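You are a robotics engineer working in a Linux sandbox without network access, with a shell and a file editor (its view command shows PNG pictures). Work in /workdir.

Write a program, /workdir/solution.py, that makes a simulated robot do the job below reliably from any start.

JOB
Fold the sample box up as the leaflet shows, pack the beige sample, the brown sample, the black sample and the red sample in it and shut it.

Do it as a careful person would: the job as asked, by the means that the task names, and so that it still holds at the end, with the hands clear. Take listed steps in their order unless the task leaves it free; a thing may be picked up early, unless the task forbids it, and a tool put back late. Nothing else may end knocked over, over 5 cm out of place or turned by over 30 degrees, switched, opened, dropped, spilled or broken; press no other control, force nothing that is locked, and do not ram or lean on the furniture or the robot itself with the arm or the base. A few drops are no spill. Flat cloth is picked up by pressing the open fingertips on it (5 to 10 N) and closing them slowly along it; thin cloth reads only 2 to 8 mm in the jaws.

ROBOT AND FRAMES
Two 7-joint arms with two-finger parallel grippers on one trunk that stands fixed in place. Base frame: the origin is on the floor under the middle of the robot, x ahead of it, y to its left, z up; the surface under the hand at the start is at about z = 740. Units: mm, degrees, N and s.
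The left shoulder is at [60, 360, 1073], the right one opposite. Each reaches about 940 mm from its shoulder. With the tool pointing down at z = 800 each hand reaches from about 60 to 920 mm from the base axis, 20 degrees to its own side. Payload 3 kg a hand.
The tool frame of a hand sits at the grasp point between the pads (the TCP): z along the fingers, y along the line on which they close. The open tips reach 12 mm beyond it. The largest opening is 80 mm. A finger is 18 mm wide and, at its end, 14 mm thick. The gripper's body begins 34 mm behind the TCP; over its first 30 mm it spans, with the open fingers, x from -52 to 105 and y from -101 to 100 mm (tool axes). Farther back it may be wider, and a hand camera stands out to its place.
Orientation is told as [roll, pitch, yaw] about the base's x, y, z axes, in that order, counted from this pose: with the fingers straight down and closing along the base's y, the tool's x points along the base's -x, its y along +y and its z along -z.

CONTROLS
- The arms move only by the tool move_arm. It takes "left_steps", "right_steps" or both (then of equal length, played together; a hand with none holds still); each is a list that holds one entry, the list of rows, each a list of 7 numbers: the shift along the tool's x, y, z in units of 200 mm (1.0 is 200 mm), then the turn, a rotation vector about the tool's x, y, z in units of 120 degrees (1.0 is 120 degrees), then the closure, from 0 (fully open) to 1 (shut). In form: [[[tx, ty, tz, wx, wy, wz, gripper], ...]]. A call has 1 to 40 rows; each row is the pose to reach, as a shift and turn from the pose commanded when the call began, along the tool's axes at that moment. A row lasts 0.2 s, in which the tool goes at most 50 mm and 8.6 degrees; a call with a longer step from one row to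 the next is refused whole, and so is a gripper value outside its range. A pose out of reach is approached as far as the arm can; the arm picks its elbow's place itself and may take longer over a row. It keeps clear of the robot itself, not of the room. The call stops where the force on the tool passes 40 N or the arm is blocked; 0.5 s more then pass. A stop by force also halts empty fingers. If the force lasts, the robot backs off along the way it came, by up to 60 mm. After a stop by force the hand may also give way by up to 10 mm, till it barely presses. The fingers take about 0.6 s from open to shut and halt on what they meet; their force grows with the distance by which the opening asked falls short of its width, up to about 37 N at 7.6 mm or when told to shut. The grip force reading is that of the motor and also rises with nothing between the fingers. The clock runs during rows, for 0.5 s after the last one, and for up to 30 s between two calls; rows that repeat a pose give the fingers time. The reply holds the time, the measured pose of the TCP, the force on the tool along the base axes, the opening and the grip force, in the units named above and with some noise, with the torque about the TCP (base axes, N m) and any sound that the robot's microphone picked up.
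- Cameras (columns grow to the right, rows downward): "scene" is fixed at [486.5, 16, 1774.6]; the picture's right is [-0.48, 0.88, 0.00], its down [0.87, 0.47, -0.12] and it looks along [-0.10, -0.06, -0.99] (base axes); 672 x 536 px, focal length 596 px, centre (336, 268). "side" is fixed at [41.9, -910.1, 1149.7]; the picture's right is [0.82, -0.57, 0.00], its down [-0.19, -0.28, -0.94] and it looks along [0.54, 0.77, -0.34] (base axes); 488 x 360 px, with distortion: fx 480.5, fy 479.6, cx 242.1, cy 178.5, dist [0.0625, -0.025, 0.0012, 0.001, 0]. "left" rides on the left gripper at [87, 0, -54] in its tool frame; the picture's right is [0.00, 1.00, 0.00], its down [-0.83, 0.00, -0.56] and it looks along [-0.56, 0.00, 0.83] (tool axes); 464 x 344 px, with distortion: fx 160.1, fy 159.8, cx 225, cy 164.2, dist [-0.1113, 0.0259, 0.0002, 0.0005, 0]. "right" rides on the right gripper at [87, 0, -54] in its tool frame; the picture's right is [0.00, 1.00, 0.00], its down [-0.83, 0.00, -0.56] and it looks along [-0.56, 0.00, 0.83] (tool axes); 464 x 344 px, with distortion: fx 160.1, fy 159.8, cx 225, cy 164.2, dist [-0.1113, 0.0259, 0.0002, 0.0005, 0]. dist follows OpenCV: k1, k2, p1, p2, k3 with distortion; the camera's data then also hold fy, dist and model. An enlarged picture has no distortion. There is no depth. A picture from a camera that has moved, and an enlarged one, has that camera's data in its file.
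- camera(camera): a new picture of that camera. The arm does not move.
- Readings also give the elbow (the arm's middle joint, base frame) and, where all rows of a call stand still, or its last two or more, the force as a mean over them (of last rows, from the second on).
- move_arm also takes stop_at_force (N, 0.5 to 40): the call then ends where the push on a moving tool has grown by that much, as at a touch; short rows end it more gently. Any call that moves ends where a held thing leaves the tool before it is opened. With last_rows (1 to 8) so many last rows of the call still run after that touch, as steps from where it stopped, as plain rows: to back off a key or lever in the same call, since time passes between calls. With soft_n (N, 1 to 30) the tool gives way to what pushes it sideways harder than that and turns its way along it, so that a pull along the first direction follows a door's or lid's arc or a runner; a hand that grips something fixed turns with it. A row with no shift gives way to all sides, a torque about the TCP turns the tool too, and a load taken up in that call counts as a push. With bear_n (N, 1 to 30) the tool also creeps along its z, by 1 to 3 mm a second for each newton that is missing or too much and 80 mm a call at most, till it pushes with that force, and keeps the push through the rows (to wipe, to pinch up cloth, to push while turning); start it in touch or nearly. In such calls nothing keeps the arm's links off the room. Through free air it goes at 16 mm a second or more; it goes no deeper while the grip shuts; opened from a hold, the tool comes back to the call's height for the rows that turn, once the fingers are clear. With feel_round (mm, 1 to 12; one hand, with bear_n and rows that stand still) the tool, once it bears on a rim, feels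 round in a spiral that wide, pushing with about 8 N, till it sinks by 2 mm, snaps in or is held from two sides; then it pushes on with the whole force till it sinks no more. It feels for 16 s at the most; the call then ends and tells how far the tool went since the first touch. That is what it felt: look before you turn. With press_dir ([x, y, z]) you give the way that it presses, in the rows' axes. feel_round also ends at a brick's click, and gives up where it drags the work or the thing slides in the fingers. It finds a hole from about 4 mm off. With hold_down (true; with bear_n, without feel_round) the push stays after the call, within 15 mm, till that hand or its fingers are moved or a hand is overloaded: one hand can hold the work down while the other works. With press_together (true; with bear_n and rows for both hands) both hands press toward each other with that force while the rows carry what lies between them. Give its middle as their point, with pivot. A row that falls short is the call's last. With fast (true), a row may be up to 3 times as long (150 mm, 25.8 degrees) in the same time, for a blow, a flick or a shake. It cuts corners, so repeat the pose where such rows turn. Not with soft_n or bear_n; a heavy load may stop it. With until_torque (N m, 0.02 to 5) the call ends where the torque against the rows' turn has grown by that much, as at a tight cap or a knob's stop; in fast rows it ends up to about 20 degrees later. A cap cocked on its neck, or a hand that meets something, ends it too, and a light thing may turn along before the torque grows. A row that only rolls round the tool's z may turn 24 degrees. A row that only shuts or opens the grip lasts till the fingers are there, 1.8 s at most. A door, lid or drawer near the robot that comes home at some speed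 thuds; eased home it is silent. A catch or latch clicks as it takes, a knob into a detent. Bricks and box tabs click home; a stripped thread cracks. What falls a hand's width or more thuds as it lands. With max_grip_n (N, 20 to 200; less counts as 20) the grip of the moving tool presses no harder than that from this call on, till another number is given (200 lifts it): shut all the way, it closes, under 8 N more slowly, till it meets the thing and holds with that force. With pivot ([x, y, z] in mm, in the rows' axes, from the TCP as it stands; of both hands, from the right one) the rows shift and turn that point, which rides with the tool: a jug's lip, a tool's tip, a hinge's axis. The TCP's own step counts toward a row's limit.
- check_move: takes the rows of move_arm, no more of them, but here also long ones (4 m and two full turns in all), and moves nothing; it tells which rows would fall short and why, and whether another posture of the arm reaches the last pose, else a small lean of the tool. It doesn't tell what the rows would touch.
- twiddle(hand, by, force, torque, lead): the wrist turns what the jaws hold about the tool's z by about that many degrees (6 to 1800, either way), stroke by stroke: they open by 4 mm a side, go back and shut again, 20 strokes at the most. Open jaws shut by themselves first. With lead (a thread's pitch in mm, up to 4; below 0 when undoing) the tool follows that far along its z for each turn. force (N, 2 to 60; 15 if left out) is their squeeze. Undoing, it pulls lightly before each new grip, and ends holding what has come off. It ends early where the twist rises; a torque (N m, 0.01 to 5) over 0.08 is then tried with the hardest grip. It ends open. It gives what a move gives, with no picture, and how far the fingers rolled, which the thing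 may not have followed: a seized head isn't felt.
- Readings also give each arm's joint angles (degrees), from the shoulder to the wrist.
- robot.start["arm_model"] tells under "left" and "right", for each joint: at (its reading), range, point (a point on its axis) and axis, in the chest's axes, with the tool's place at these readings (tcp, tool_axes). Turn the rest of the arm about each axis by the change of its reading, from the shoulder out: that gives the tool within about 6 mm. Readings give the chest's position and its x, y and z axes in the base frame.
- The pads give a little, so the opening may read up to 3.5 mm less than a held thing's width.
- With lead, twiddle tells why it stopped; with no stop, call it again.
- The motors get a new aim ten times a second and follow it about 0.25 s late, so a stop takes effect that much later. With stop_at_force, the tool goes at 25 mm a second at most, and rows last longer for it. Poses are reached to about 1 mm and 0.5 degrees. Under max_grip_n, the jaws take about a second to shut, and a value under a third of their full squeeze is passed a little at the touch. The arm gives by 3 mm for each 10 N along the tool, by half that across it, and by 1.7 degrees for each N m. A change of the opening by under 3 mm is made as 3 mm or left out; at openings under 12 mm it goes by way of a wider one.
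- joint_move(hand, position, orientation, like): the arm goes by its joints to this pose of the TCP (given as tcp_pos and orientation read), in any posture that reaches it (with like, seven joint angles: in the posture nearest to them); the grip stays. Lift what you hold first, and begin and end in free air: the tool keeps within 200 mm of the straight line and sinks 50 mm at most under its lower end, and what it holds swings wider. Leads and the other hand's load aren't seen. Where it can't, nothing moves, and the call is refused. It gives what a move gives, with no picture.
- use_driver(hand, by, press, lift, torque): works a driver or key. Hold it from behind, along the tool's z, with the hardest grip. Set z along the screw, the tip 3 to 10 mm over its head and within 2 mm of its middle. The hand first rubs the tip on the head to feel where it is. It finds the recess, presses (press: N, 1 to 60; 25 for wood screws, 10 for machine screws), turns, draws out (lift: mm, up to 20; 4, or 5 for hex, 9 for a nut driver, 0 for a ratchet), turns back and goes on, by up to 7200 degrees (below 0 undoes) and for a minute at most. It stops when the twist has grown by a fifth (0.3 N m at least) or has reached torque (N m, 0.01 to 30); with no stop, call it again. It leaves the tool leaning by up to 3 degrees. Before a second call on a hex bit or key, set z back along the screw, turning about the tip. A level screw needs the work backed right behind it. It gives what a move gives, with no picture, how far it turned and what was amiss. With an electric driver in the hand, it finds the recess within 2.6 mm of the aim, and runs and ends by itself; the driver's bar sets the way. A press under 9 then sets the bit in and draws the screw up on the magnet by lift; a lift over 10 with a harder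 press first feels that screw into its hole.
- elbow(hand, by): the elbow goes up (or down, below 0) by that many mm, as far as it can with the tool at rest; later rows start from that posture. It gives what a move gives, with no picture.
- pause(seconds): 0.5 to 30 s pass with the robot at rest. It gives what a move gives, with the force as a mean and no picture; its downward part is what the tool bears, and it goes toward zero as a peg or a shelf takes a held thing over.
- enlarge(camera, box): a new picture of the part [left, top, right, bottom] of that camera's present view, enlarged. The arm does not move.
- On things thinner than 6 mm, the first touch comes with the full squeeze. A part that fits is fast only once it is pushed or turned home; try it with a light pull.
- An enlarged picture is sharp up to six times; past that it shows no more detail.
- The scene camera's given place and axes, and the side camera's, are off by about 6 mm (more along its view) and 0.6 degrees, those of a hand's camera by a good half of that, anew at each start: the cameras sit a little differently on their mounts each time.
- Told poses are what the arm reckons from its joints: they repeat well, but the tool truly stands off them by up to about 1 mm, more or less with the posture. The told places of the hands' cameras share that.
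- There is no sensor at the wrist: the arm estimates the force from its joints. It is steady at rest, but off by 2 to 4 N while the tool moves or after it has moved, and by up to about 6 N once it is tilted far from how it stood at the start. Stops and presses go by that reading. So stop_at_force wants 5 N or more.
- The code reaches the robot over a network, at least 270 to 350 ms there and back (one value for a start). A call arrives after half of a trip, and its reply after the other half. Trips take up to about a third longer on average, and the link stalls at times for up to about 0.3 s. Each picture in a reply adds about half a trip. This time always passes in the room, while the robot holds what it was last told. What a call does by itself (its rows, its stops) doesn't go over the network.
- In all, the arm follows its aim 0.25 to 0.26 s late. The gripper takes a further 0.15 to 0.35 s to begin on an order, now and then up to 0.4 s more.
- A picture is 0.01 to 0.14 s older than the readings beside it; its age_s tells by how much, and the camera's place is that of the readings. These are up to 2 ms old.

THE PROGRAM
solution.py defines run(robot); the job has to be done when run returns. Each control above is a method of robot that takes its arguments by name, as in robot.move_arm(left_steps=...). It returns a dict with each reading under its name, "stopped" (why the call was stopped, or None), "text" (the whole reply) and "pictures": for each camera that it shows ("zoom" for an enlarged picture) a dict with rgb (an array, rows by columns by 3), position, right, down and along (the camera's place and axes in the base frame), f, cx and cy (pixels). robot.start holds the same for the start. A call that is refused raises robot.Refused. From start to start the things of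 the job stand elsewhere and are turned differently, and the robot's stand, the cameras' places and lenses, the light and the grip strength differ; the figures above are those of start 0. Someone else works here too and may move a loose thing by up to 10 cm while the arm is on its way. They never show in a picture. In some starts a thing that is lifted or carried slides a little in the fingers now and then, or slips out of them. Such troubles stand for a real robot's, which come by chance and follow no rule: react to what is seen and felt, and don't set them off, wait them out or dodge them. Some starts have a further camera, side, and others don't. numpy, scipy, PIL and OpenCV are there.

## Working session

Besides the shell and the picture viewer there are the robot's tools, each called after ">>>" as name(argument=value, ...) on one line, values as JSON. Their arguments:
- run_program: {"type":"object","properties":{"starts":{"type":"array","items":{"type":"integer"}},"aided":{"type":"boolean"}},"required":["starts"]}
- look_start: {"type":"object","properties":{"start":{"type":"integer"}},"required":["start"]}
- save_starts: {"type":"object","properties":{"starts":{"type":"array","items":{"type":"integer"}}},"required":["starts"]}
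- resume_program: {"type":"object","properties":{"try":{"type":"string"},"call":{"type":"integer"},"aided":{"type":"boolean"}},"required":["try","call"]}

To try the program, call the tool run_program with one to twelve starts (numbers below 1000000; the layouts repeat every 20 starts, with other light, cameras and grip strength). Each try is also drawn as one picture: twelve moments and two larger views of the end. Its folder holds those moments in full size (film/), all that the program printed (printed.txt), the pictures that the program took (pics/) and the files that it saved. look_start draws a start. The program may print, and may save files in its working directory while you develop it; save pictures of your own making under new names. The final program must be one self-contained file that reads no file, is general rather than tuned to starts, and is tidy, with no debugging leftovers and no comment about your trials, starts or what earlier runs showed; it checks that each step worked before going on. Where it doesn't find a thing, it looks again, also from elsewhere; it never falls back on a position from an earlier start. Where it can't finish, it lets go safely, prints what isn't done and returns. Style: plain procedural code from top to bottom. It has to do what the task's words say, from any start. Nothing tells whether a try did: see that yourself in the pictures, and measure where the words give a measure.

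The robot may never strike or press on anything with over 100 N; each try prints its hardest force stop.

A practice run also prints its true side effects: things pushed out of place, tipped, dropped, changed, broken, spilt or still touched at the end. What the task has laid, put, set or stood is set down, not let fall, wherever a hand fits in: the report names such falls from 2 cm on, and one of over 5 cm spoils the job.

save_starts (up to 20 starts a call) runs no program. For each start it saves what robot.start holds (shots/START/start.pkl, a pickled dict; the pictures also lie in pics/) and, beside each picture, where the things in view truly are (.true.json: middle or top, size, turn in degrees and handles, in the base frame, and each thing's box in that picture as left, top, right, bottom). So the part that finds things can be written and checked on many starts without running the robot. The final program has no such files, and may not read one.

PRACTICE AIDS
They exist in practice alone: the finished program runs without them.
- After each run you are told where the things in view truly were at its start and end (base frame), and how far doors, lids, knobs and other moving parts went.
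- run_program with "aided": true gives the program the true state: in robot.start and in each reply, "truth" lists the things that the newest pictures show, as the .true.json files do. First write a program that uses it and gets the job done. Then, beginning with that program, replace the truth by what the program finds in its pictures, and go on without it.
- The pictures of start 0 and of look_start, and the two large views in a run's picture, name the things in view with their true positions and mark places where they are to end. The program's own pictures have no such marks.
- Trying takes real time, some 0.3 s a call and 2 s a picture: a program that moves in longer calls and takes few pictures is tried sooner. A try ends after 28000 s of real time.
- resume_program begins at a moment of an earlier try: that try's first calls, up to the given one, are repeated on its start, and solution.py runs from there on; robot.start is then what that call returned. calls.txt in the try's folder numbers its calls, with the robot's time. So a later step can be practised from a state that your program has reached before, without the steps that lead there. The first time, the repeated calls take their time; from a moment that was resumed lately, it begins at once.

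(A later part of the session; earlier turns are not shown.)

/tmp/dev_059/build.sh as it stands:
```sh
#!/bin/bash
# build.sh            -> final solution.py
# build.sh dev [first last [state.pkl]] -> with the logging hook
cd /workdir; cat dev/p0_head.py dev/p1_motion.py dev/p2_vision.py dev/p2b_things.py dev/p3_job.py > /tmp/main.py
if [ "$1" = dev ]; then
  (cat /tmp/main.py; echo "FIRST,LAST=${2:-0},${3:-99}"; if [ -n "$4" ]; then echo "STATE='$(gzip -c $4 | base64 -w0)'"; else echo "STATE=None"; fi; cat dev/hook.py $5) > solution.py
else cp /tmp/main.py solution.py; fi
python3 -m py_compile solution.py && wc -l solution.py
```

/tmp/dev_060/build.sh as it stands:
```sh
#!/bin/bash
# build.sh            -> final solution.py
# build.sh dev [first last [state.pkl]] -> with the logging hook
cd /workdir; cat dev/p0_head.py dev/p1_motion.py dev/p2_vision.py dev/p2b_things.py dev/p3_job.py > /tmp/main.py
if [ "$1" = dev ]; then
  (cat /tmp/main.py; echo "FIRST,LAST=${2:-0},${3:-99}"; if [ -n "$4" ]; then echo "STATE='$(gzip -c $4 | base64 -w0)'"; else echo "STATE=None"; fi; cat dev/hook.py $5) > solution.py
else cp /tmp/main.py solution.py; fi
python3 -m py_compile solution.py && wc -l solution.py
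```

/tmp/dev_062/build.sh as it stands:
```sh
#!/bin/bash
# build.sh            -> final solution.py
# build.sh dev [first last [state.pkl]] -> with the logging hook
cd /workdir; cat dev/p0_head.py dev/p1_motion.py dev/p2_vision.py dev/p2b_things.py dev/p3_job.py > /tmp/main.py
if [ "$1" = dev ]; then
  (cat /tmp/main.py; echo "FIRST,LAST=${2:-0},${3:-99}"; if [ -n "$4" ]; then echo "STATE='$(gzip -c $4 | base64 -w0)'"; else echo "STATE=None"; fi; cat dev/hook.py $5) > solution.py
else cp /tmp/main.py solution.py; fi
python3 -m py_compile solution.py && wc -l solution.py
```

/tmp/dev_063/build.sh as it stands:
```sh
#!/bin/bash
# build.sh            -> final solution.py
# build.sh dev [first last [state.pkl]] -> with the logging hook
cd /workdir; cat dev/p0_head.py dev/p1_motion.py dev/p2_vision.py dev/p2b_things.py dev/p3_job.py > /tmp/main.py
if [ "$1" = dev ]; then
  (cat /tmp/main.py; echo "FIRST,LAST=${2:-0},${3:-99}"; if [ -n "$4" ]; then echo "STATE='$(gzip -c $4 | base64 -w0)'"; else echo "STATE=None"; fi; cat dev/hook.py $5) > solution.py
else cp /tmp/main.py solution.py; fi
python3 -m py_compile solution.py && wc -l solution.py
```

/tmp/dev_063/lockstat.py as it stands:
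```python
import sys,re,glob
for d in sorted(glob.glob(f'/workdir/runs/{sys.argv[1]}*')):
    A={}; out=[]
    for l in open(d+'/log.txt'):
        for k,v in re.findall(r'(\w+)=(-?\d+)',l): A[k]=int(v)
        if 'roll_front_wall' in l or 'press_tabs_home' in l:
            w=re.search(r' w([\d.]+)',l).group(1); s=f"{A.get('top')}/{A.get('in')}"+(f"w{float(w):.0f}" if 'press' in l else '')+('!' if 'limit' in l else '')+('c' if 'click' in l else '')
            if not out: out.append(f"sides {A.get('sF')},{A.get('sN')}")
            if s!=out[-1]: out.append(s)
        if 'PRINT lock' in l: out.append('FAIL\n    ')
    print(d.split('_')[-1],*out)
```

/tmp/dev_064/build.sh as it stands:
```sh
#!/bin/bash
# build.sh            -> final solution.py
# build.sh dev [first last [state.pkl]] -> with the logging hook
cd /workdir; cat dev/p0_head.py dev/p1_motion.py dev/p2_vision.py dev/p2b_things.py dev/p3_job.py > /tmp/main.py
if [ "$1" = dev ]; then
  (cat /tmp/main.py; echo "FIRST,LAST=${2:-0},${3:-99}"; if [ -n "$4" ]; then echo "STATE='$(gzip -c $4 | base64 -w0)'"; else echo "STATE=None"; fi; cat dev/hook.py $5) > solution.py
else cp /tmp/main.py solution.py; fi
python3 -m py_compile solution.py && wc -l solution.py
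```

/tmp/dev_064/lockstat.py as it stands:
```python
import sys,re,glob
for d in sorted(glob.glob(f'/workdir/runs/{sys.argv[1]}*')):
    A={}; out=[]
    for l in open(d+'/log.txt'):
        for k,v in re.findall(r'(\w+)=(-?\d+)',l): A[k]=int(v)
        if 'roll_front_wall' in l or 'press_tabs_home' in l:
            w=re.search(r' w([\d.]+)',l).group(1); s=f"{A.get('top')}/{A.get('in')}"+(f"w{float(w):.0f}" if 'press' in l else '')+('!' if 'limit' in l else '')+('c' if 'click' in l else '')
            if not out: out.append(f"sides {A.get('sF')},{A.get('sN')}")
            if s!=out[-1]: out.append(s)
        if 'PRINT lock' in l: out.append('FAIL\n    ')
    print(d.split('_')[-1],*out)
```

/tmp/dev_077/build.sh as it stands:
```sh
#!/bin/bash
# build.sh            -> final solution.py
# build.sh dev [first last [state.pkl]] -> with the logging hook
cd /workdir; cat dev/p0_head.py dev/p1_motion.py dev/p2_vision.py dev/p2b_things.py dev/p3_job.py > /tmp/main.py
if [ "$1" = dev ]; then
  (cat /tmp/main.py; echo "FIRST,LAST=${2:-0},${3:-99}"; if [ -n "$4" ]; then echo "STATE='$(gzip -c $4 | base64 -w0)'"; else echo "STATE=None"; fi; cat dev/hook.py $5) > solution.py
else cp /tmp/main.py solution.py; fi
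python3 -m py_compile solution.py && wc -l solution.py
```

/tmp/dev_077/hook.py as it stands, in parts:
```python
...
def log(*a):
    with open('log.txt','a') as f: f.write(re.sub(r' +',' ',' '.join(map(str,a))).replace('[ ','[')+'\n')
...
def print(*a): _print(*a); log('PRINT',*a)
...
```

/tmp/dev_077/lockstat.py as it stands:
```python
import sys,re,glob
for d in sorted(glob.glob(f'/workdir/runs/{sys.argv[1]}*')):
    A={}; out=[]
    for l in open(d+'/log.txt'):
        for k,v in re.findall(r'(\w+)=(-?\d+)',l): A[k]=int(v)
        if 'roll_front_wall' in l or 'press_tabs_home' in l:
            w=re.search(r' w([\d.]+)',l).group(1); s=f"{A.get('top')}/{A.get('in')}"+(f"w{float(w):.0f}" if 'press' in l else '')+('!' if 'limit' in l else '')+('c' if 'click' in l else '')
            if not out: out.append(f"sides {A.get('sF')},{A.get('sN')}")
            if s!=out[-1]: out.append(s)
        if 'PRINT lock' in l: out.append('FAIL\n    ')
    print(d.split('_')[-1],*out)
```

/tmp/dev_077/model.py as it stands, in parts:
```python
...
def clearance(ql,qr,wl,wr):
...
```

```bash
cd /workdir && for r in 059 063 074 075 076; do python3 dev/lockstat.py $r; done; cat dev/model.py
```

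```text
start21 sides 87,88 20/7 50/14 76/104w9 79/101w10 85/95w10c
start23 sides 85,88 21/8 48/16 71/109w9 78/103w10 83/96w10c
start24 sides 85,88 7/20 39/29 70/110w9 74/98w16! 70/110w9 70/110w10 73/99w16 70/111w9 70/111w10 74/106w10 80/99w16 80/99w9c 80/99w9 80/99w10 83/99w10
start25 sides 88,89 5/26 36/40 70/110w9 76/104w9 80/100w9!c
start27 sides 87,86 21/9 51/16 83/83w19 83/85w19 70/108w12 70/108w9 72/108w9 76/104w10 90/90w10c
start29 sides 87,90 10/18 38/25 71/109w9 76/104w10 84/97w10c
start30 sides 86,88 12/14 42/24 71/109w9 87/93w10c
start31 sides 88,88 9/23 41/34 81/84w18 71/109w11 81/100w9c 81/100w9
start32 FAIL
     23/10 49/20 72/97w15 72/99w15 71/109w11 80/100w9c 80/100w9 80/100w10 87/93w10
start34 sides 87,89 12/22 40/32 71/109w9 76/104w9 76/104w9! 82/97w16c
start36 sides 88,89 23/7 49/15 71/109w9 71/109w9! 71/109w16 71/109w9 71/102w14 71/102w16 68/112w9 68/108w11 72/99w17 72/110w9! 72/110w9 75/106w10 82/98w10c
start37 sides 85,90 21/8 48/16 71/109w9 77/103w10 83/97w10c
start41 sides 87,90 25/10 53/19 71/109w9 76/105w9! 80/98w16c
start44 sides 86,88 12/15 35/29 71/109w9 76/104w9 87/92w16c
start45 sides 88,88 19/8 46/18 74/106w9 78/103w9 82/98w10c
start49 sides 88,89 5/21 41/30 71/109w9 76/105w10 85/94w11c
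start52 sides 86,88 16/11 45/19 73/107w9 78/102w9 86/94w10c
start55 sides 87,86 19/8 49/15 77/91w17 77/93w17 71/103w13 73/107w9 77/104w10 84/96w10c
start57 sides 85,89 28/6 56/14 71/109w9 71/101w16! 73/107w9 80/101w9 80/101w9c
start59 sides 84,89 24/4 48/12 73/107w9 83/97w10c
start125 sides 89,87 4/22 33/34 70/110w9 72/108w9 89/90w16c
start130 FAIL
     4/26 47/33 71/109w9 75/104w10 89/90w11c
start145 sides 89,88 12/22 39/35 72/108w9 76/104w9 82/97w10c
start161 sides 88,90 17/10 44/19 71/109w9 76/104w10 87/93w10c
start165 sides 88,88 11/15 41/26 71/109w9 77/104w9 77/104w9! 81/98w16c
start179 sides 85,86 22/4 50/12 71/109w9 76/104w10 82/98w10c
start125 sides 90,88 7/20 38/30 69/111w9! 69/111w9 87/93w9c
start130 sides 88,89 18/10 52/15 72/108w9 78/103w9 88/92w10c
start160 sides 85,89 6/20 33/32 71/110w9! 71/110w9 88/91w16c
start161 sides 88,88 20/8 49/15 72/108w9 77/103w10 87/93w10c
start165 sides 89,89 20/8 48/16 69/111w9 69/109w10 84/96w10c
start179 sides 83,89 23/4 49/11 73/107w10 73/107w9 85/96w10c
start125 sides 89,88 9/17 42/26 70/110w9! 70/110w9 71/109w9 83/96w16c
start130 FAIL
     4/26 55/31 71/110w9 71/101w15 71/105w13! 71/105w16 71/109w9 84/95w10c 90/89w11
start160 sides 86,89 5/21 36/32 70/110w9 73/107w9! 82/97w16c
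start161 sides 89,89 19/8 50/15 70/110w9 76/104w10 84/95w10c
start165 sides 89,88 18/9 52/14 71/109w9 78/103w9 80/101w9c
start179 sides 83,88 24/3 50/12 73/107w9 77/104w10 82/98w10c
import numpy as np
from scipy.spatial.transform import Rotation as Rot
# Franka chain in the right arm's convention; the left arm is its mirror image
RANGE=np.array([[-164,164],[-99,99],[-164,164],[6,174],[-164,164],[-33,179],[-209,119.]])
DH=[(0,0,0),(0,0,-90),(0,316,90),(82.5,0,90),(-82.5,384,-90),(0,0,90),(88,0,90)]
M=np.diag([1,-1,1.])
def frames(q):
    f=np.radians([q[0],q[1],q[2],-q[3],q[4],180-q[5],q[6]+45])
    T=np.eye(4); T[:3,3]=[60,-360,1073]; out=[]
    for (a,d,al),t in zip(DH,f):
        ca,sa,c,s=np.cos(np.radians(al)),np.sin(np.radians(al)),np.cos(t),np.sin(t)
        T=T@np.array([[c,-s,0,a],[s*ca,c*ca,-sa,-d*sa],[s*sa,c*sa,ca,d*ca],[0,0,0,1]]); out.append(T)
    E=np.eye(4); E[:3,:3]=Rot.from_euler('z',135,degrees=True).as_matrix(); E[2,3]=207
    out.append(T@E); return out
SG=np.array([1,1,1,-1,1,-1,1])
def fk(h,q):
    T=frames(q)[-1]; p,R=T[:3,3],T[:3,:3]
    return (p,R) if h=='right' else (M@p,M@R@M)
def ik(h,p,R,q,bias=0.15,it=40,rest=None):
    if h=='left': p,R=M@p,M@R@M
    q=np.array(q,float)
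    for k in range(it):
        F=frames(q); T=F[-1]
        e=np.r_[(p-T[:3,3])/300,Rot.from_matrix(R@T[:3,:3].T).as_rotvec()]
        J=np.array([np.r_[np.cross(f[:3,2],T[:3,3]-f[:3,3])/300,f[:3,2]]*s for f,s in zip(F[:7],SG)]).T
        Ji=J.T@np.linalg.inv(J@J.T+1e-4*np.eye(6))
        dq=Ji@e
        if k<3 and bias:
            g=np.zeros(7); g[2]=-np.radians(q[2]-(q[0] if rest is None else rest)*0.4); g[4]=-0.3*np.radians(q[4])
            dq+=(np.eye(7)-Ji@J)@g*bias
        n=np.abs(dq).max()
        if n>0.2: dq*=0.2/n
        q=np.clip(q+np.degrees(dq),RANGE[:,0],RANGE[:,1])
        if k>=3 and np.linalg.norm(e)<3e-4: break
    return q,np.linalg.norm(e[:3])*300,np.degrees(np.linalg.norm(e[3:]))
def cap(a,b,r,n=None):
    a,b=np.array(a,float),np.array(b,float); n=n or max(2,int(np.linalg.norm(b-a)/(0.5*r))+1)
    return [np.r_[a+(b-a)*t,r] for t in np.linspace(0,1,n)]
LINK={0:cap([0,0,-190],[0,0,0],65),1:cap([0,0,-65],[0,0,65],62)+cap([0,0,0],[0,-190,0],60),2:cap([0,0,-120],[0,0,-70],60)+cap([0,0,-70],[82,55,0],58),
 3:cap([0,0,-55],[0,0,55],58)+cap([0,0,55],[-82,70,0],58)+cap([-82,70,0],[-82,120,0],58),
 4:cap([0,0,-260],[0,20,-200],58)+cap([0,55,-190],[0,95,-60],36)+cap([0,70,0],[0,82,0],52),
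 5:cap([0,0,-5],[0,0,10],50)+cap([0,0,8],[88,10,0],48)+cap([88,-15,0],[88,45,0],46),
 6:cap([0,0,60],[0,0,80],45)}
LINK={k:np.array(v) for k,v in LINK.items()}
def handboxes(w):
    B=[([-21,-101,-44],[21,101,-34]),([-28,-103,-80],[28,103,-44]),([-32,-103,-126],[32,103,-80]),([-28,-100,-155],[28,100,-126]),([-52,-16,-92],[-26,16,-53]),([68,-16,-73],[106,16,-34]),([55,-6,-90],[80,6,-62]),([28,-6,-112],[58,6,-80])]
    for s in (1,-1):
        for lo,hi in (([-9,0,-6],[9,14,12]),([-10,7,-14],[10,20,-6]),([-10.5,10,-34],[10.5,26,-14])):
            y=sorted([s*(w/2+lo[1]),s*(w/2+hi[1])]); B.append(([lo[0],y[0],lo[2]],[hi[0],y[1],hi[2]]))
    return np.array(B,float)
_c={}
def handpts(w,step=12):
    k=(round(w/4),step)
    if k not in _c:
        P=[]
        for lo,hi in handboxes(w):
            g=np.stack(np.meshgrid(*[np.linspace(a,b,max(2,int((b-a)/step)+1)) for a,b in zip(lo,hi)]),-1).reshape(-1,3)
            P.append(g[((g==lo)|(g==hi)).any(1)])
        _c[k]=np.vstack(P)
    return _c[k]
def spheres(h,q):
    F=frames(q); S=np.vstack([np.c_[v[:,:3]@F[k][:3,:3].T+F[k][:3,3],v[:,3],np.full(len(v),k+1)] for k,v in LINK.items()])
    if h=='left': S[:,1]*=-1
    return S
def boxdist(P,p,R,B):
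    L=(P-p)@R; d=np.maximum(B[None,:,0]-L[:,None],L[:,None]-B[None,:,1])
    return np.linalg.norm(np.maximum(d,0),axis=2)+np.minimum(d.max(2),0)
def clearance(ql,qr,wl,wr):
    A,B=spheres('left',ql),spheres('right',qr); pl,Rl=fk('left',ql); pr,Rr=fk('right',qr)
    D=np.linalg.norm(A[:,None,:3]-B[None,:,:3],axis=2)-A[:,None,3]-B[None,:,3]; i,j=np.unravel_index(D.argmin(),D.shape)
    c=[(D.min(),f'L{A[i,4]:.0f}-R{B[j,4]:.0f}')]
    D=boxdist(A[:,:3],pr,Rr,handboxes(wr)).min(1)-A[:,3]; c.append((D.min(),f'L{A[D.argmin(),4]:.0f}-Rhand'))
    D=boxdist(B[:,:3],pl,Rl,handboxes(wl)).min(1)-B[:,3]; c.append((D.min(),f'Lhand-R{B[D.argmin(),4]:.0f}'))
    if np.linalg.norm(pl-pr)<330:
        D=boxdist(handpts(wl)@Rl.T+pl,pr,Rr,handboxes(wr)); c.append((D.min(),f'Lhand-Rhand{np.unravel_index(D.argmin(),D.shape)[1]}'))
    return min(c)
if __name__=='__main__':
    import pickle
    np.set_printoptions(precision=2,suppress=True)
    for i in (0,5):
        d=pickle.load(open(f'/workdir/shots/{i}/start.pkl','rb'))
        for h in ('left','right'): print(fk(h,d['arm_model'][h]['at']),d[h+'_tcp_pos'])
    from lib import *
    setbox([467,-171],-21)
    for X,z in ((66,15),(60,54),(80,25),(143,0)):
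        l=P([-40,0,6],rot('y',-20),60); r=P([X,0,z],rot('z',180),40)
        ql,qr=[30,0,10,130,0,50,30],[10,0,5,130,0,50,-130]
        for k in range(8): ql=ik('left',l[0],l[1],ql)[0]; qr=ik('right',r[0],r[1],qr)[0]
        print(X,z,ql,qr,clearance(ql,qr,60,40))
```

```bash
cd /workdir && cat > dev/arms.py <<'E'
# clearance between the arms, at the ends of all moves and along joint moves
import sys,re,glob; sys.path.insert(0,'/workdir/dev')
import numpy as np, model
from multiprocessing import Pool
def one(d):
    J={int(l.split()[0]):np.array(l.split()[1:],float) for l in open(d+'/joints.txt')}; ns=sorted(J); out=[]; st=0
    for l in open(d+'/log.txt'):
        m=re.match(r'==== stage (\d+)',l)
        if m: st=m.group(1)
        m=re.match(r'\[(\d+)\] (\w+):(\d+) (joint )?[\d.]+ ([LR])',l)
        if m and int(m.group(1))>1:
            n=int(m.group(1)); a,b=J[ns[ns.index(n)-1]],J[n]
            c=min(model.clearance(q[6:13],q[22:29],60,60)+(round(t,2),) for t in (np.linspace(0,1,13) if m.group(4) else [1]) for q in [a+(b-a)*t])
            out.append((f'{st} {m.group(2)} {m.group(5)}'+(' J' if m.group(4) else ''),d.split('/')[-1],n,*c,np.round(a[22:29]),np.round(b[22:29])))
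    return out
R=sum(Pool(8).map(one,sorted(sum([glob.glob(f'/workdir/runs/{a}*') for a in sys.argv[1:]],[]))),[])
for k in dict.fromkeys(r[0] for r in R):
    X=sorted([r for r in R if r[0]==k],key=lambda r:r[3])
    if X[0][3]<35:
        print(k)
        seen=set()
        for r in X:
            if r[3]<35 and r[1] not in seen and len(seen)<4: seen.add(r[1]); print('    %s [%d] %.0f %s t=%s'%r[1:6],*(r[6:] if 'J' in k else ()))
E
python3 dev/arms.py 059 063 074 075 076
```

```text
1 withdraw R
    076_start125 [113] 26 Lhand-Rhand1 t=1
    075_start165 [128] 26 Lhand-Rhand1 t=1
    075_start125 [118] 26 Lhand-Rhand1 t=1
    076_start165 [154] 27 Lhand-Rhand1 t=1
1 inspect R J
    059_start37 [100] 24 Lhand-Rhand1 t=0.0 [-33.  60.  67. 108. -62.  57. -28.] [-72.  44.  87. 141. -58.  54. -31.]
    063_start59 [116] 25 Lhand-Rhand1 t=0.0 [ -1.  59.  34.  68. -28.  59. -57.] [-47.  48.  68. 112. -53.  59. -44.]
    059_start31 [116] 25 Lhand-Rhand1 t=0.0 [-35.  55.  67. 116. -61.  53. -26.] [-79.  44.  93. 148. -60.  54. -30.]
    059_start27 [114] 25 Lhand-Rhand1 t=0.0 [-40.  59.  72. 120. -68.  56. -20.] [-82.  46.  96. 152. -61.  54. -27.]
1 crease R J
    063_start49 [103] 25 Lhand-Rhand1 t=1.0 [-83.  46.  97. 153. -61.  55. -26.] [-38.  62.  71. 115. -67.  59. -23.]
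    075_start125 [112] 26 Lhand-Rhand1 t=1.0 [-85.  58. 100. 160. -69.  64. -17.] [-39.  58.  73. 124. -68.  56. -16.]
    059_start37 [90] 26 Lhand-Rhand1 t=1.0 [-72.  44.  87. 141. -58.  54. -31.] [-31.  63.  67. 101. -62.  60. -31.]
    075_start179 [123] 26 Lhand-Rhand1 t=1.0 [-50.  53.  72. 112. -59.  64. -41.] [  2.  66.  33.  54. -28.  65. -60.]
1 touch_table R
    076_start179 [108] 13 Lhand-R5 t=1
    075_start179 [125] 14 Lhand-R5 t=1
    063_start59 [108] 14 Lhand-R5 t=1
    074_start179 [108] 15 Lhand-R5 t=1
1 crease R
    059_start27 [111] 2 Lhand-Rhand4 t=1
    059_start37 [97] 3 Lhand-Rhand4 t=1
    076_start160 [108] 4 Lhand-Rhand4 t=1
    059_start24 [119] 4 Lhand-Rhand4 t=1
2 fold_ear R
    063_start55 [152] -1 Lhand-Rhand4 t=1
    059_start34 [139] -1 Lhand-Rhand4 t=1
    076_start160 [155] -0 Lhand-Rhand4 t=1
    059_start37 [131] -0 Lhand-Rhand4 t=1
2 inspect R J
    059_start34 [141] 33 Lhand-Rhand4 t=0.0 [-48.  50.  74. 135. -66.  48. -20.] [-76.  44.  91. 146. -60.  54. -32.]
    059_start37 [133] 33 Lhand-Rhand4 t=0.0 [-45.  51.  71. 129. -64.  49. -20.] [-71.  44.  87. 141. -58.  54. -31.]
    074_start161 [194] 34 Lhand-Rhand4 t=0.0 [-54.  54.  80. 144. -73.  51. -10.] [-83.  61.  97. 155. -71.  66. -22.]
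    076_start160 [157] 34 Lhand-Rhand4 t=0.0 [-53.  50.  78. 142. -70.  48. -13.] [-81.  64.  96. 153. -72.  70. -21.]
2 fold_ear L
    059_start37 [161] 5 Lhand-Rhand1 t=1
    059_start34 [169] 5 Lhand-Rhand2 t=1
    075_start160 [183] 5 Lhand-Rhand2 t=1
    076_start160 [183] 5 Lhand-Rhand1 t=1
3 straighten_sides L
    063_start44 [189] 6 Lhand-Rhand2 t=1
    075_start160 [189] 6 Lhand-Rhand2 t=1
    076_start125 [198] 6 Lhand-Rhand2 t=1
    063_start59 [208] 6 Lhand-Rhand2 t=1
3 lock_front_wall L J
    063_start59 [213] 17 Lhand-Rhand3 t=0.33 [ -32.   68.   58.  105.  -85.   51. -111.] [ -32.   68.   58.  105.  -85.   51. -111.]
    074_start179 [188] 19 Lhand-Rhand3 t=0.33 [ -33.   69.   60.  106.  -87.   53. -110.] [ -33.   69.   60.  106.  -87.   53. -110.]
    076_start179 [203] 20 Lhand-Rhand3 t=0.33 [ -33.   69.   60.  106.  -87.   53. -110.] [ -33.   69.   60.  106.  -87.   53. -110.]
    075_start179 [220] 20 Lhand-Rhand3 t=0.33 [ -29.   64.   55.  106.  -81.   47. -110.] [ -29.   64.   55.  106.  -81.   47. -110.]
3 lock_front_wall L
    075_start179 [248] 7 Lhand-Rhand1 t=1
    074_start179 [216] 8 Lhand-Rhand1 t=1
    075_start161 [273] 9 Lhand-Rhand1 t=1
    063_start57 [224] 9 Lhand-Rhand1 t=1
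3 raise_front_wall L
    075_start161 [254] 29 Lhand-Rhand2 t=1
    075_start179 [227] 30 Lhand-Rhand2 t=1
    059_start29 [197] 30 Lhand-Rhand2 t=1
    059_start25 [206] 31 Lhand-Rhand2 t=1
3 press_tabs_home L
    075_start179 [243] 2 Lhand-Rhand1 t=1
    075_start161 [269] 6 Lhand-Rhand1 t=1
    074_start179 [214] 7 Lhand-Rhand1 t=1
    063_start59 [237] 7 Lhand-Rhand1 t=1
4 withdraw L
    063_start49 [213] 30 Lhand-Rhand3 t=1
    059_start25 [228] 30 Lhand-Rhand3 t=1
    059_start24 [241] 31 Lhand-Rhand3 t=1
    074_start165 [226] 31 Lhand-Rhand3 t=1
4 inspect L J
    059_start24 [265] 25 Lhand-R5 t=0.0 [-66.  60.  58. 133. -70.  34. -47.] [-66.  60.  58. 133. -70.  34. -47.]
    059_start32 [256] 27 Lhand-R5 t=0.0 [-68.  60.  58. 135. -70.  34. -48.] [-68.  60.  58. 135. -70.  34. -48.]
    059_start34 [234] 30 Lhand-R5 t=0.0 [-72.  58.  58. 140. -75.  32. -44.] [-72.  58.  58. 140. -75.  32. -44.]
    059_start23 [224] 32 Lhand-R5 t=0.0 [-68.  59.  58. 137. -72.  33. -45.] [-68.  59.  58. 137. -72.  33. -45.]
4 crease L J
    059_start24 [255] 28 Lhand-R5 t=1.0 [-66.  60.  58. 133. -70.  34. -47.] [-66.  60.  58. 133. -70.  34. -47.]
    059_start32 [246] 31 Lhand-R5 t=1.0 [-68.  60.  58. 135. -70.  34. -48.] [-68.  60.  58. 135. -70.  34. -48.]
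    059_start34 [224] 34 Lhand-R5 t=1.0 [-72.  59.  58. 140. -75.  33. -44.] [-72.  59.  58. 140. -75.  33. -44.]
4 touch_table L
    059_start31 [274] 17 Lhand-Rhand1 t=1
    059_start34 [225] 19 Lhand-Rhand1 t=1
    059_start24 [256] 19 Lhand-Rhand1 t=1
    059_start37 [215] 20 Lhand-Rhand1 t=1
4 crease L
    059_start31 [257] 1 Lhand-Rhand4 t=1
    059_start34 [231] 1 Lhand-Rhand4 t=1
    059_start37 [221] 2 Lhand-Rhand4 t=1
    059_start24 [262] 2 Lhand-Rhand4 t=1
4 touch_table R
    059_start31 [297] 28 Lhand-Rhand4 t=1
    059_start24 [280] 29 Lhand-Rhand4 t=1
    059_start29 [259] 29 Lhand-Rhand4 t=1
    059_start27 [255] 29 Lhand-Rhand4 t=1
4 crease R
    059_start37 [257] 8 Lhand-Rhand1 t=1
    059_start31 [316] 8 Lhand-Rhand1 t=1
    059_start27 [273] 9 Lhand-Rhand1 t=1
    059_start29 [279] 9 Lhand-Rhand1 t=1
5 withdraw R
    075_start125 [363] 21 Lhand-Rhand1 t=1
    076_start125 [359] 22 Lhand-Rhand1 t=1
    076_start165 [396] 22 Lhand-Rhand1 t=1
    075_start165 [372] 22 Lhand-Rhand1 t=1
5 withdraw L
    076_start125 [275] 28 Lhand-Rhand4 t=1
    076_start165 [313] 28 Lhand-Rhand4 t=1
    075_start125 [279] 29 Lhand-Rhand4 t=1
    075_start165 [287] 29 Lhand-Rhand4 t=1
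3 press_down R
    075_start160 [216] 7 Lhand-Rhand1 t=1
    059_start36 [257] 9 Lhand-Rhand1 t=1
    059_start24 [221] 9 Lhand-Rhand1 t=1
    063_start41 [260] 10 Lhand-Rhand1 t=1
5 inspect L J
    063_start59 [287] 13 Lhand-R5 t=0.0 [-60.  80.  66. 106. -70.  52. -54.] [-59.  80.  66. 106. -70.  52. -54.]
    074_start179 [284] 14 Lhand-R5 t=0.0 [-57.  80.  67. 101. -63.  59. -60.] [-57.  80.  67. 101. -63.  59. -60.]
    076_start179 [277] 16 Lhand-R5 t=0.0 [-58.  80.  67. 103. -63.  59. -59.] [-58.  80.  67. 102. -63.  59. -59.]
    075_start179 [296] 21 Lhand-R5 t=0.0 [-59.  80.  67. 104. -64.  58. -57.] [-59.  80.  67. 104. -64.  58. -57.]
5 crease L J
    063_start59 [277] 16 Lhand-R5 t=1.0 [-60.  80.  66. 106. -70.  52. -54.] [-60.  80.  66. 106. -70.  52. -54.]
    074_start179 [274] 22 Lhand-R5 t=0.92 [-57.  80.  67. 101. -63.  60. -60.] [-57.  80.  67. 101. -63.  60. -60.]
    076_start179 [267] 25 Lhand-R5 t=0.92 [-58.  80.  67. 103. -63.  59. -59.] [-58.  80.  67. 103. -63.  59. -59.]
    063_start55 [259] 27 Lhand-R5 t=1.0 [-66.  78.  66. 117. -75.  49. -49.] [-66.  78.  66. 117. -75.  49. -49.]
5 touch_table L
    063_start55 [260] 18 Lhand-Rhand1 t=1
    063_start44 [260] 18 Lhand-Rhand1 t=1
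    063_start59 [279] 19 Lhand-Rhand1 t=1
    063_start49 [250] 19 Lhand-Rhand1 t=1
5 crease L
    075_start125 [303] -1 Lhand-Rhand4 t=1
    074_start145 [275] -1 Lhand-Rhand4 t=1
    076_start130 [286] -0 Lhand-Rhand4 t=1
    074_start179 [281] -0 Lhand-Rhand4 t=1
5 press_down L
    076_start165 [417] 24 Lhand-Rhand1 t=1
    076_start161 [370] 33 Lhand-Rhand1 t=1
5 inspect R J
    076_start130 [380] 31 Lhand-Rhand0 t=0.25 [ -83.   44.   79.  143.  -59.   52. -134.] [-91.  50.  89. 148. -61.  50. -41.]
    076_start179 [368] 33 L7-Rhand t=0.0 [ -55.   68.   72.  100.  -67.   74. -142.] [-59.  63.  74. 107. -60.  64. -51.]
    074_start179 [365] 34 L7-Rhand t=0.0 [ -54.   68.   72.   97.  -66.   74. -143.] [-57.  62.  73. 105. -58.  63. -53.]
    076_start125 [386] 34 L7-Rhand t=0.0 [ -95.   61.   87.  154.  -75.   66. -124.] [-102.   53.   96.  161.  -64.   50.  -37.]
5 touch_table R
    074_start179 [304] 23 L6-R5 t=1
    063_start49 [280] 25 Lhand-Rhand4 t=1
    076_start130 [371] 26 Lhand-Rhand1 t=1
    063_start55 [290] 26 Lhand-Rhand4 t=1
5 crease R
    076_start130 [377] -3 Lhand-Rhand1 t=1
    074_start161 [420] -1 Lhand-Rhand1 t=1
    074_start179 [362] -0 Lhand-Rhand1 t=1
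    076_start179 [365] -0 Lhand-Rhand1 t=1
```

```bash
cd /workdir && cat > /tmp/e200.py <<'E'
def run(robot):
    r=robot.start
    print({k:v for k,v in r.items() if k not in('pictures','truth','arm_model')})
E
dev/build.sh dev 0 99 "" /tmp/e200.py
```

```text
1601 solution.py
```

>>> resume_program(try="077_start200", call=131, aided=true)

```text
start 200: the program ran to its end; ended at 265 s after 0 calls; force stops 1, the hardest at 40 N; side effects: sample box is still touched; sample box roll is still touched; sample box inner is still touched; picture: runs/079_start200/film.png
truly, at the start (base frame, mm): sample box middle [405.0, -167.0, 741.0], turned -169.0 degrees; sample middle [653.0, 170.0, 749.0], turned -1.0 degrees; sample box inside top [406.0, -168.0, 743.0], turned -169.0 degrees; sample middle [431.0, 159.0, 749.0], turned -92.0 degrees; sample middle [575.0, 78.0, 749.0], turned 35.0 degrees; sample middle [629.0, -69.0, 749.0], turned -152.0 degrees; sample box left side middle [513.0, -145.0, 741.0], turned to 0.0 degrees (shut 90.0, open 0.0); sample box left back ear middle [533.0, -248.0, 741.0], turned to 0.0 degrees (shut 90.0, open 0.0); sample box back wall middle [426.0, -270.0, 741.0], turned to -0.0 degrees (shut 90.0, open 0.0); sample box left front ear middle [492.0, -40.0, 741.0], turned to -0.0 degrees (shut 90.0, open 0.0); sample box front wall middle [385.0, -64.0, 741.0], turned to -0.0 degrees (shut 90.0, open 0.0); sample box left lid wing middle [544.0, -352.0, 741.0], turned to 0.0 degrees (shut 90.0, open 0.0); sample box lid middle [445.0, -368.0, 741.0], turned to 0.0 degrees (shut 90.0, open 0.0); sample box wall top middle [380.0, -37.0, 741.0], turned to -0.0 degrees (shut 90.0, open 0.0); sample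 box right side middle [297.0, -188.0, 741.0], turned to 0.0 degrees (shut 90.0, open 0.0); sample box right back ear middle [318.0, -291.0, 741.0], turned to 0.0 degrees (shut 90.0, open 0.0)
truly, at the end (base frame, mm): sample box middle [411.0, -24.0, 741.0], turned -179.0 degrees; sample middle [653.0, 170.0, 749.0], turned -1.0 degrees; sample box inside top [411.0, -25.0, 743.0], turned -179.0 degrees; sample middle [453.0, 280.0, 749.0], turned -92.0 degrees; sample middle [740.0, 101.0, 749.0], turned 38.0 degrees; sample middle [760.0, 210.0, 749.0], turned -153.0 degrees; sample box front wall middle [409.0, 82.0, 741.0], turned to 0.0 degrees (shut 90.0, open 0.0); sample box wall top middle [408.0, 109.0, 741.0], turned to -0.4 degrees (shut 90.0, open 0.0); sample box inner wall middle [407.0, 135.0, 741.0], turned to 0.5 degrees (shut 90.0, open 0.0); sample box right back ear middle [313.0, -126.0, 766.0], turned to -34.9 degrees (shut 90.0, open 0.0); sample box left front ear middle [509.0, 82.0, 765.0], turned to -30.3 degrees (shut 90.0, open 0.0); sample box right front ear middle [307.0, 76.0, 766.0], turned to -34.8 degrees (shut 90.0, open 0.0); sample box right side middle [326.0, -25.0, 765.0], turned to 92.5 degrees (shut 90.0, open 0.0); sample box left side middle [497.0, -22.0, 765.0], turned to 91.2 degrees (shut 90.0, open 0.0); sample box back wall middle [413.0, -129.0, 742.0], turned to 0.1 degrees (shut 90.0, open 0.0); sample box right lid wing middle [316.0, -234.0, 742.0], turned to 0.9 degrees (shut 90.0, open 0.0)
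truly, parts that move: sample box left side turns from 90 (shut) to 0 (open) degrees: 0 at the start, 0 to 154.9 on the way, 91.2 at the end; sample box left back ear turns from 90 (shut) to 0 (open) degrees: 0 at the start, -59.2 to 0.4 on the way, -30.3 at the end; sample box back wall turns from 90 (shut) to 0 (open) degrees: -0 at the start, -0 to 0.2 on the way, 0.1 at the end; sample box left front ear turns from 90 (shut) to 0 (open) degrees: -0 at the start, -59.3 to 0.2 on the way, -30.3 at the end; sample box front wall turns from 90 (shut) to 0 (open) degrees: -0 at the start, -0 to 0.2 on the way, 0 at the end; sample box left lid wing turns from 90 (shut) to 0 (open) degrees: 0 at the start, 0 to 1 on the way, 1 at the end; sample box lid turns from 90 (shut) to 0 (open) degrees: 0 at the start, -0.1 to 0 on the way, -0.1 at the end; sample box wall top turns from 90 (shut) to 0 (open) degrees: -0 at the start, -0.5 to -0 on the way, -0.4 at the end
{'stopped': None, 'text': "clock: 264.8\nleft_tcp_pos: [409.2, 72.0, 756.6]\nleft_orientation: [0.0, 9.2, 1.6]\nleft_ft_force: [1.8, -0.1, 28.9]\nleft_still pressing with: 28\nleft_torque: [0.05, -0.32, 0.37]\nleft_gripper_width: 80.0\nleft_grip_force: 0.1\nleft_joint angles: [-32.9, 58.4, 61.5, 133.2, -69.8, 49.6, 82.7]\nleft_elbow: [343.0, 456.1, 1205.0]\nright_tcp_pos: [285.7, -81.1, 851.3]\nright_orientation: [-0.1, -4.8, 90.2]\nright_ft_force: [-1.3, 0.2, -0.1]\nright_torque: [0.07, -0.32, -0.11]\nright_gripper_width: 0.0\nright_grip_force: 0.1\nright_joint angles: [58.1, -3.4, -6.4, 165.8, 10.6, 14.1, -48.7]\nright_elbow: [100.8, -311.1, 1393.0]\nright joints allow a turn about the tool's z of: [170.0, -160.0]\nchest position: [-0.4, 0.1, 1072.9]\nchest axes: [[1.0, 0.0, 0.0003], [0.0, 1.0, 0.0], [-0.0003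, 0.0, 1.0]]\nstops so far: 1, the hardest at 40 N", 'clock': 264.8, 'left_tcp_pos': [409.2, 72.0, 756.6], 'left_orientation': [0.0, 9.2, 1.6], 'left_ft_force': [1.8, -0.1, 28.9], 'left_still pressing with': 28, 'left_torque': [0.05, -0.32, 0.37], 'left_gripper_width': 80.0, 'left_grip_force': 0.1, 'left_joint angles': [-32.9, 58.4, 61.5, 133.2, -69.8, 49.6, 82.7], 'left_elbow': [343.0, 456.1, 1205.0], 'right_tcp_pos': [285.7, -81.1, 851.3], 'right_orientation': [-0.1, -4.8, 90.2], 'right_ft_force': [-1.3, 0.2, -0.1], 'right_torque': [0.07, -0.32, -0.11], 'right_gripper_width': 0.0, 'right_grip_force': 0.1, 'right_joint angles': [58.1, -3.4, -6.4, 165.8, 10.6, 14.1, -48.7], 'right_elbow': [100.8, -311.1, 1393.0], "right joints allow a turn about the tool's z of": [170.0, -160.0], 'chest position': [-0.4, 0.1, 1072.9], 'chest axes': [[1.0, 0.0, 0.0003], [0.0, 1.0, 0.0], [-0.0003, 0.0, 1.0]], 'stops so far': '1, the hardest at 40 N'}
```

>>> resume_program(try="077_start200", call=132, aided=true)

```text
start 200: the program ran to its end; ended at 268 s after 0 calls; force stops 1, the hardest at 40 N; side effects: sample box is still touched; sample box roll is still touched; sample box inner is still touched; picture: runs/080_start200/film.png
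truly, at the start (base frame, mm): sample box middle [405.0, -167.0, 741.0], turned -169.0 degrees; sample middle [653.0, 170.0, 749.0], turned -1.0 degrees; sample box inside top [406.0, -168.0, 743.0], turned -169.0 degrees; sample middle [431.0, 159.0, 749.0], turned -92.0 degrees; sample middle [575.0, 78.0, 749.0], turned 35.0 degrees; sample middle [629.0, -69.0, 749.0], turned -152.0 degrees; sample box left side middle [513.0, -145.0, 741.0], turned to 0.0 degrees (shut 90.0, open 0.0); sample box left back ear middle [533.0, -248.0, 741.0], turned to 0.0 degrees (shut 90.0, open 0.0); sample box back wall middle [426.0, -270.0, 741.0], turned to -0.0 degrees (shut 90.0, open 0.0); sample box left front ear middle [492.0, -40.0, 741.0], turned to -0.0 degrees (shut 90.0, open 0.0); sample box front wall middle [385.0, -64.0, 741.0], turned to -0.0 degrees (shut 90.0, open 0.0); sample box left lid wing middle [544.0, -352.0, 741.0], turned to 0.0 degrees (shut 90.0, open 0.0); sample box lid middle [445.0, -368.0, 741.0], turned to 0.0 degrees (shut 90.0, open 0.0); sample box wall top middle [380.0, -37.0, 741.0], turned to -0.0 degrees (shut 90.0, open 0.0); sample box right side middle [297.0, -188.0, 741.0], turned to 0.0 degrees (shut 90.0, open 0.0); sample box right back ear middle [318.0, -291.0, 741.0], turned to 0.0 degrees (shut 90.0, open 0.0)
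truly, at the end (base frame, mm): sample box middle [411.0, -23.0, 741.0], turned -179.0 degrees; sample middle [653.0, 170.0, 749.0], turned -1.0 degrees; sample box inside top [411.0, -25.0, 743.0], turned -179.0 degrees; sample middle [453.0, 280.0, 749.0], turned -92.0 degrees; sample middle [740.0, 101.0, 749.0], turned 38.0 degrees; sample middle [760.0, 210.0, 749.0], turned -153.0 degrees; sample box front wall middle [409.0, 82.0, 742.0], turned to 0.0 degrees (shut 90.0, open 0.0); sample box wall top middle [408.0, 109.0, 742.0], turned to -0.4 degrees (shut 90.0, open 0.0); sample box right side middle [326.0, -25.0, 765.0], turned to 92.5 degrees (shut 90.0, open 0.0); sample box inner wall middle [407.0, 136.0, 742.0], turned to 0.4 degrees (shut 90.0, open 0.0); sample box left front ear middle [509.0, 83.0, 765.0], turned to -30.3 degrees (shut 90.0, open 0.0); sample box right front ear middle [307.0, 77.0, 766.0], turned to -34.8 degrees (shut 90.0, open 0.0); sample box right back ear middle [313.0, -125.0, 766.0], turned to -34.9 degrees (shut 90.0, open 0.0); sample box left side middle [497.0, -21.0, 765.0], turned to 91.2 degrees (shut 90.0, open 0.0); sample box back wall middle [414.0, -128.0, 741.0], turned to -0.0 degrees (shut 90.0, open 0.0); sample box left back ear middle [513.0, -122.0, 765.0], turned to -30.3 degrees (shut 90.0, open 0.0)
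truly, parts that move: sample box left side turns from 90 (shut) to 0 (open) degrees: 0 at the start, 0 to 91.2 on the way, 91.2 at the end; sample box left back ear turns from 90 (shut) to 0 (open) degrees: 0 at the start, -30.3 to 0 on the way, -30.3 at the end; sample box back wall turns from 90 (shut) to 0 (open) degrees: -0 at the start, -0 to 0.1 on the way, -0 at the end; sample box left front ear turns from 90 (shut) to 0 (open) degrees: -0 at the start, -30.3 to -0 on the way, -30.3 at the end; sample box front wall turns from 90 (shut) to 0 (open) degrees: -0 at the start, -0 to -0 on the way, 0 at the end; sample box left lid wing turns from 90 (shut) to 0 (open) degrees: 0 at the start, 0 to 0 on the way, 0 at the end; sample box lid turns from 90 (shut) to 0 (open) degrees: 0 at the start, 0 to 0 on the way, 0 at the end; sample box wall top turns from 90 (shut) to 0 (open) degrees: -0 at the start, -0.4 to -0 on the way, -0.4 at the end
{'stopped': 'stopped (right hand): the force on the tool passed its limit at 40 N (the readings are from after the stop); the commanded pose is now the measured one', 'text': 'clock: 268.1\nleft_tcp_pos: [409.5, 71.8, 757.2]\nleft_orientation: [0.0, 9.4, 1.8]\nleft_ft_force: [2.4, -0.8, -0.5]\nleft_torque: [0.22, 0.27, 0.33]\nleft_gripper_width: 80.0\nleft_grip_force: 0.1\nleft_joint angles: [-32.8, 58.2, 61.6, 133.1, -69.4, 49.6, 82.6]\nleft_elbow: [342.0, 456.1, 1206.0]\nright_tcp_pos: [350.1, -35.1, 825.1]\nright_orientation: [-12.7, -12.6, 138.4]\nright_ft_force: [-2.0, 0.6, 2.7]\nright_torque: [0.07, -0.43, 0.26]\nright_gripper_width: 0.0\nright_grip_force: 0.1\nright_joint angles: [-8.3, 18.7, 50.0, 156.1, 0.9, 0.9, -99.1]\nright_elbow: [218.8, -319.1, 1355.0]\nchest position: [-0.0, 0.1, 1072.9]\nchest axes: [[1.0, 0.0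, -0.0001], [0.0, 1.0, 0.0], [0.0001, 0.0, 1.0]]\nstops so far: 2, the hardest at 40 N\nstopped (right hand): the force on the tool passed its limit at 40 N (the readings are from after the stop); the commanded pose is now the measured one', 'clock': 268.1, 'left_tcp_pos': [409.5, 71.8, 757.2], 'left_orientation': [0.0, 9.4, 1.8], 'left_ft_force': [2.4, -0.8, -0.5], 'left_torque': [0.22, 0.27, 0.33], 'left_gripper_width': 80.0, 'left_grip_force': 0.1, 'left_joint angles': [-32.8, 58.2, 61.6, 133.1, -69.4, 49.6, 82.6], 'left_elbow': [342.0, 456.1, 1206.0], 'right_tcp_pos': [350.1, -35.1, 825.1], 'right_orientation': [-12.7, -12.6, 138.4], 'right_ft_force': [-2.0, 0.6, 2.7], 'right_torque': [0.07, -0.43, 0.26], 'right_gripper_width': 0.0, 'right_grip_force': 0.1, 'right_joint angles': [-8.3, 18.7, 50.0, 156.1, 0.9, 0.9, -99.1], 'right_elbow': [218.8, -319.1, 1355.0], 'chest position': [-0.0, 0.1, 1072.9], 'chest axes': [[1.0, 0.0, -0.0001], [0.0, 1.0, 0.0], [0.0001, 0.0, 1.0]], 'stops so far': '2, the hardest at 40 N', 'stopped (right hand)': 'the force on the tool passed its limit at 40 N (the readings are from after the stop); the commanded pose is now the measured one'}
```

```bash
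cd /workdir && grep -h "REFUSED" runs/0{59,63,74,75,76}_*/log.txt | cut -c1-260 | sort | uniq -c | sort -rn | head; grep -c REFUSED runs/0{59,63,74,75,76}_*/log.txt | grep -v ":0"; python3 - <<'E'
import glob,re,numpy as np
from collections import defaultdict
R=defaultdict(list)
for d in sorted(sum([glob.glob(f'/workdir/runs/{a}_*') for a in ('063','074','075','076')],[])):
    st=0; prev={}
    J={int(l.split()[0]):np.array(l.split()[1:],float) for l in open(d+'/joints.txt')}; ns=sorted(J)
    for l in open(d+'/log.txt'):
        m=re.match(r'==== stage (\d+)',l)
        if m: st=m.group(1)
        m=re.match(r'\[(\d+)\] (\w+):(\d+) joint [\d.]+ ([LR])',l)
        if m:
            n=int(m.group(1)); a,b=J[ns[ns.index(n)-1]],J[n]; o=6 if m.group(4)=='L' else 22
            R[f'{st} {m.group(2)} {m.group(4)}'].append((a[o+2],b[o+2],np.abs(a[o:o+6]-b[o:o+6]).max(),d[-12:],n,a[o:o+7].round(),b[o:o+7].round()))
for k,v in R.items():
    A=np.array([x[:3] for x in v]); print(k,len(v),'q3 before',np.percentile(A[:,0],[0,10,50,100]).round(),'after',np.percentile(A[:,1],[0,10,50,100]).round(),'dq',np.percentile(A[:,2],[50,90,100]).round())
    w=max(v,key=lambda x:x[2])
    if w[2]>70: print('      ',*w[3:])
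E
```

```text
     20 REFUSED joint_move fold_ear it found no way there; nothing moved
     17 REFUSED joint_move crease it found no way there; nothing moved
      1 REFUSED joint_move inspect it found no way there; nothing moved
runs/059_start21/log.txt:5
runs/059_start25/log.txt:5
runs/059_start27/log.txt:2
runs/063_start41/log.txt:5
runs/063_start45/log.txt:5
runs/063_start49/log.txt:2
runs/074_start125/log.txt:1
runs/074_start145/log.txt:1
runs/074_start161/log.txt:3
runs/074_start165/log.txt:1
runs/075_start125/log.txt:1
runs/075_start160/log.txt:2
runs/075_start161/log.txt:1
runs/075_start165/log.txt:1
runs/076_start125/log.txt:1
runs/076_start161/log.txt:1
runs/076_start165/log.txt:1
0 calibrate_cameras R 52 q3 before [  2.   6.  43. 107.] after [ 76.  77. 104. 107.] dq [ 50. 127. 130.]
       074_start161 7 [  9.  -7.   9. 122.   7.  84.  16.] [-121.   49.  104.  149.  -56.   62.  -66.]
0 calibrate_cameras L 52 q3 before [ 2.  6. 27. 82.] after [42. 44. 74. 83.] dq [29. 70. 72.]
       075_start160 8 [ 10.  -7.   8. 122.   7.  84.  16.] [-25.  44.  79. 119. -50.  62. -11.]
0 get_ready R 26 q3 before [ 76.  76. 104. 107.] after [102. 102. 102. 102.] dq [13. 32. 35.]
0 hover L 99 q3 before [ 37.  62.  78. 119.] after [ 44.  64.  88. 119.] dq [34. 67. 77.]
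       /063_start41 40 [-41. -37.  48. 147.  30.  63. -79.] [-48.  40.  84. 108. -42.  72.  -6.]
0 slide_blank R 26 q3 before [ 89.  89. 103. 103.] after [63. 63. 87. 90.] dq [15. 31. 47.]
0 slide_blank L 26 q3 before [48. 54. 88. 89.] after [40. 42. 66. 73.] dq [81. 97. 98.]
       074_start161 92 [-90.  34.  89. 150. -54.  44. -24.] [  8.  63.  64.  98. -45.  52.  81.]
1 hold_down L 40 q3 before [64. 69. 84. 87.] after [58. 59. 82. 87.] dq [39. 46. 58.]
1 inspect R 93 q3 before [-42.   5.  75.  88.] after [ 19.  69.  97. 103.] dq [ 31. 136. 146.]
       076_start161 165 [ 59.  -5.  -5. 168.  12.  13. -48.] [-87.  53.  99. 157. -66.  60. -23.]
1 crease R 66 q3 before [ 68.  72.  97. 103.] after [ 4.  7. 72. 87.] dq [ 44. 139. 146.]
       074_start145 120 [-86.  50. 102. 160. -63.  56. -20.] [ 60.  -7.   6. 170.  12.  13. -36.]
2 fold_ear R 37 q3 before [ 68.  72.  94. 102.] after [-53.  58.  74.  84.] dq [ 29.  34. 168.]
       /063_start45 138 [-82.  72.  98. 160. -76.  76. -12.] [ 86. -12. -53. 172. -50.  12.  -9.]
2 inspect R 52 q3 before [ -2.  60.  78. 100.] after [ 68.  73.  96. 103.] dq [ 27.  36. 136.]
       /063_start41 185 [-54. -31. 100. 151.  64.  38. -99.] [-81.  63.  97. 154. -72.  69. -20.]
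2 hold_down R 26 q3 before [78. 83. 93. 94.] after [68. 73. 89. 93.] dq [46. 47. 48.]
2 inspect L 78 q3 before [-26.  67.  78.  88.] after [60. 70. 85. 92.] dq [ 13.  35. 132.]
       /063_start45 185 [ 72.   2. -26. 158.  15.  17. -58.] [-60.  43.  91. 152. -63.  51.  -6.]
2 fold_ear L 37 q3 before [60. 67. 80. 91.] after [-47.  54.  72.  86.] dq [ 19.  29. 142.]
       /063_start45 178 [-60.  44.  91. 152. -63.  50.  -6.] [ 82. -10. -45. 172. -43.  10.  -9.]
3 lock_front_wall L 28 q3 before [62. 64. 68. 87.] after [57. 60. 81. 89.] dq [25. 28. 36.]
4 grip_front_wall R 26 q3 before [77. 80. 89. 89.] after [-3.  1. 17. 21.] dq [136. 142. 143.]
       /063_start45 226 [-109.   60.   89.  152.  -84.   56. -137.] [ 34.  16.  16. 119.  11.  58.  42.]
4 let_tray_go R 26 q3 before [38. 38. 49. 72.] after [ 72.  73. 118. 126.] dq [107. 110. 112.]
       075_start125 252 [-16. -19.  48. 142.  64.  67. -11.] [-124.   62.  125.  154.  -48.   78.  -55.]
4 see_how_it_rests L 26 q3 before [ 89.  90. 105. 107.] after [56. 58. 87. 94.] dq [67. 78. 79.]
       075_start179 270 [-80.  26.  89. 128. -30.  60.  27.] [ -2.  52.  56.  75. -42.  74. -38.]
5 see_how_it_rests L 161 q3 before [ 92.  93. 104. 107.] after [53. 58. 88. 99.] dq [70. 84. 93.]
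       075_start179 301 [-94.   8.  97. 134.  -0.  47. -89.] [ -1.  51.  56.  76. -42.  74. -37.]
5 hold_down R 38 q3 before [ 94. 101. 111. 116.] after [73. 74. 76. 78.] dq [37. 43. 45.]
5 inspect L 64 q3 before [ 51.  64.  98. 107.] after [41. 46. 75. 82.] dq [ 81.  89. 102.]
       /063_start59 274 [-86.  28.  93. 132. -34.  55. -62.] [ 16.  57.  41.  61. -30.  67. -39.]
5 crease L 38 q3 before [41. 46. 75. 80.] after [52. 58. 68. 74.] dq [24. 25. 31.]
5 hold_down L 93 q3 before [ 93.  93. 107. 107.] after [51. 57. 79. 84.] dq [76. 87. 92.]
       074_start179 313 [-87.  21.  93. 133. -27.  51. -66.] [  6.  56.  51.  72. -35.  61. -37.]
5 inspect R 135 q3 before [ 55.  72. 101. 106.] after [68. 73. 92. 97.] dq [22. 31. 40.]
5 crease R 79 q3 before [72. 73. 91. 97.] after [56. 66. 76. 88.] dq [16. 29. 30.]
5 grip_front_wall R 15 q3 before [ 93.  95. 104. 105.] after [-46. -43. -19.  39.] dq [163. 181. 182.]
       /063_start49 311 [-111.   65.  104.  144.  -57.   73.  -55.] [ 71.  -6. -46. 140.  46.  52. -10.]
5 let_tray_go R 15 q3 before [-58. -53. -27.   6.] after [ 73.  74. 116. 126.] dq [194. 211. 212.]
       /063_start49 320 [ 96.  20. -58. 107.  28.  76.  30.] [-115.   54.  117.  144.  -48.   75.  -57.]
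6 hover L 65 q3 before [ 48.  58.  76. 112.] after [ 56.  64.  76. 105.] dq [44. 67. 87.]
       076_start130 419 [ -3.  19.  49. 136. -26.  34.  63.] [-90.  42.  88. 151. -64.  49.  35.]
7 shut_lid L 15 q3 before [58. 66. 72. 82.] after [ 64.  67.  87. 100.] dq [29. 38. 40.]
7 stand_back_wall R 15 q3 before [101. 101. 114. 116.] after [ 90.  91. 104. 108.] dq [28. 38. 39.]
6 look_for_samples L 1 q3 before [91. 91. 91. 91.] after [94. 94. 94. 94.] dq [6. 6. 6.]
3 hold_down R 2 q3 before [89. 89. 89. 89.] after [84. 85. 85. 85.] dq [51. 51. 51.]
0 look_for_samples L 10 q3 before [ 80.  81.  92. 123.] after [ 92.  93.  94. 109.] dq [22. 44. 48.]
```

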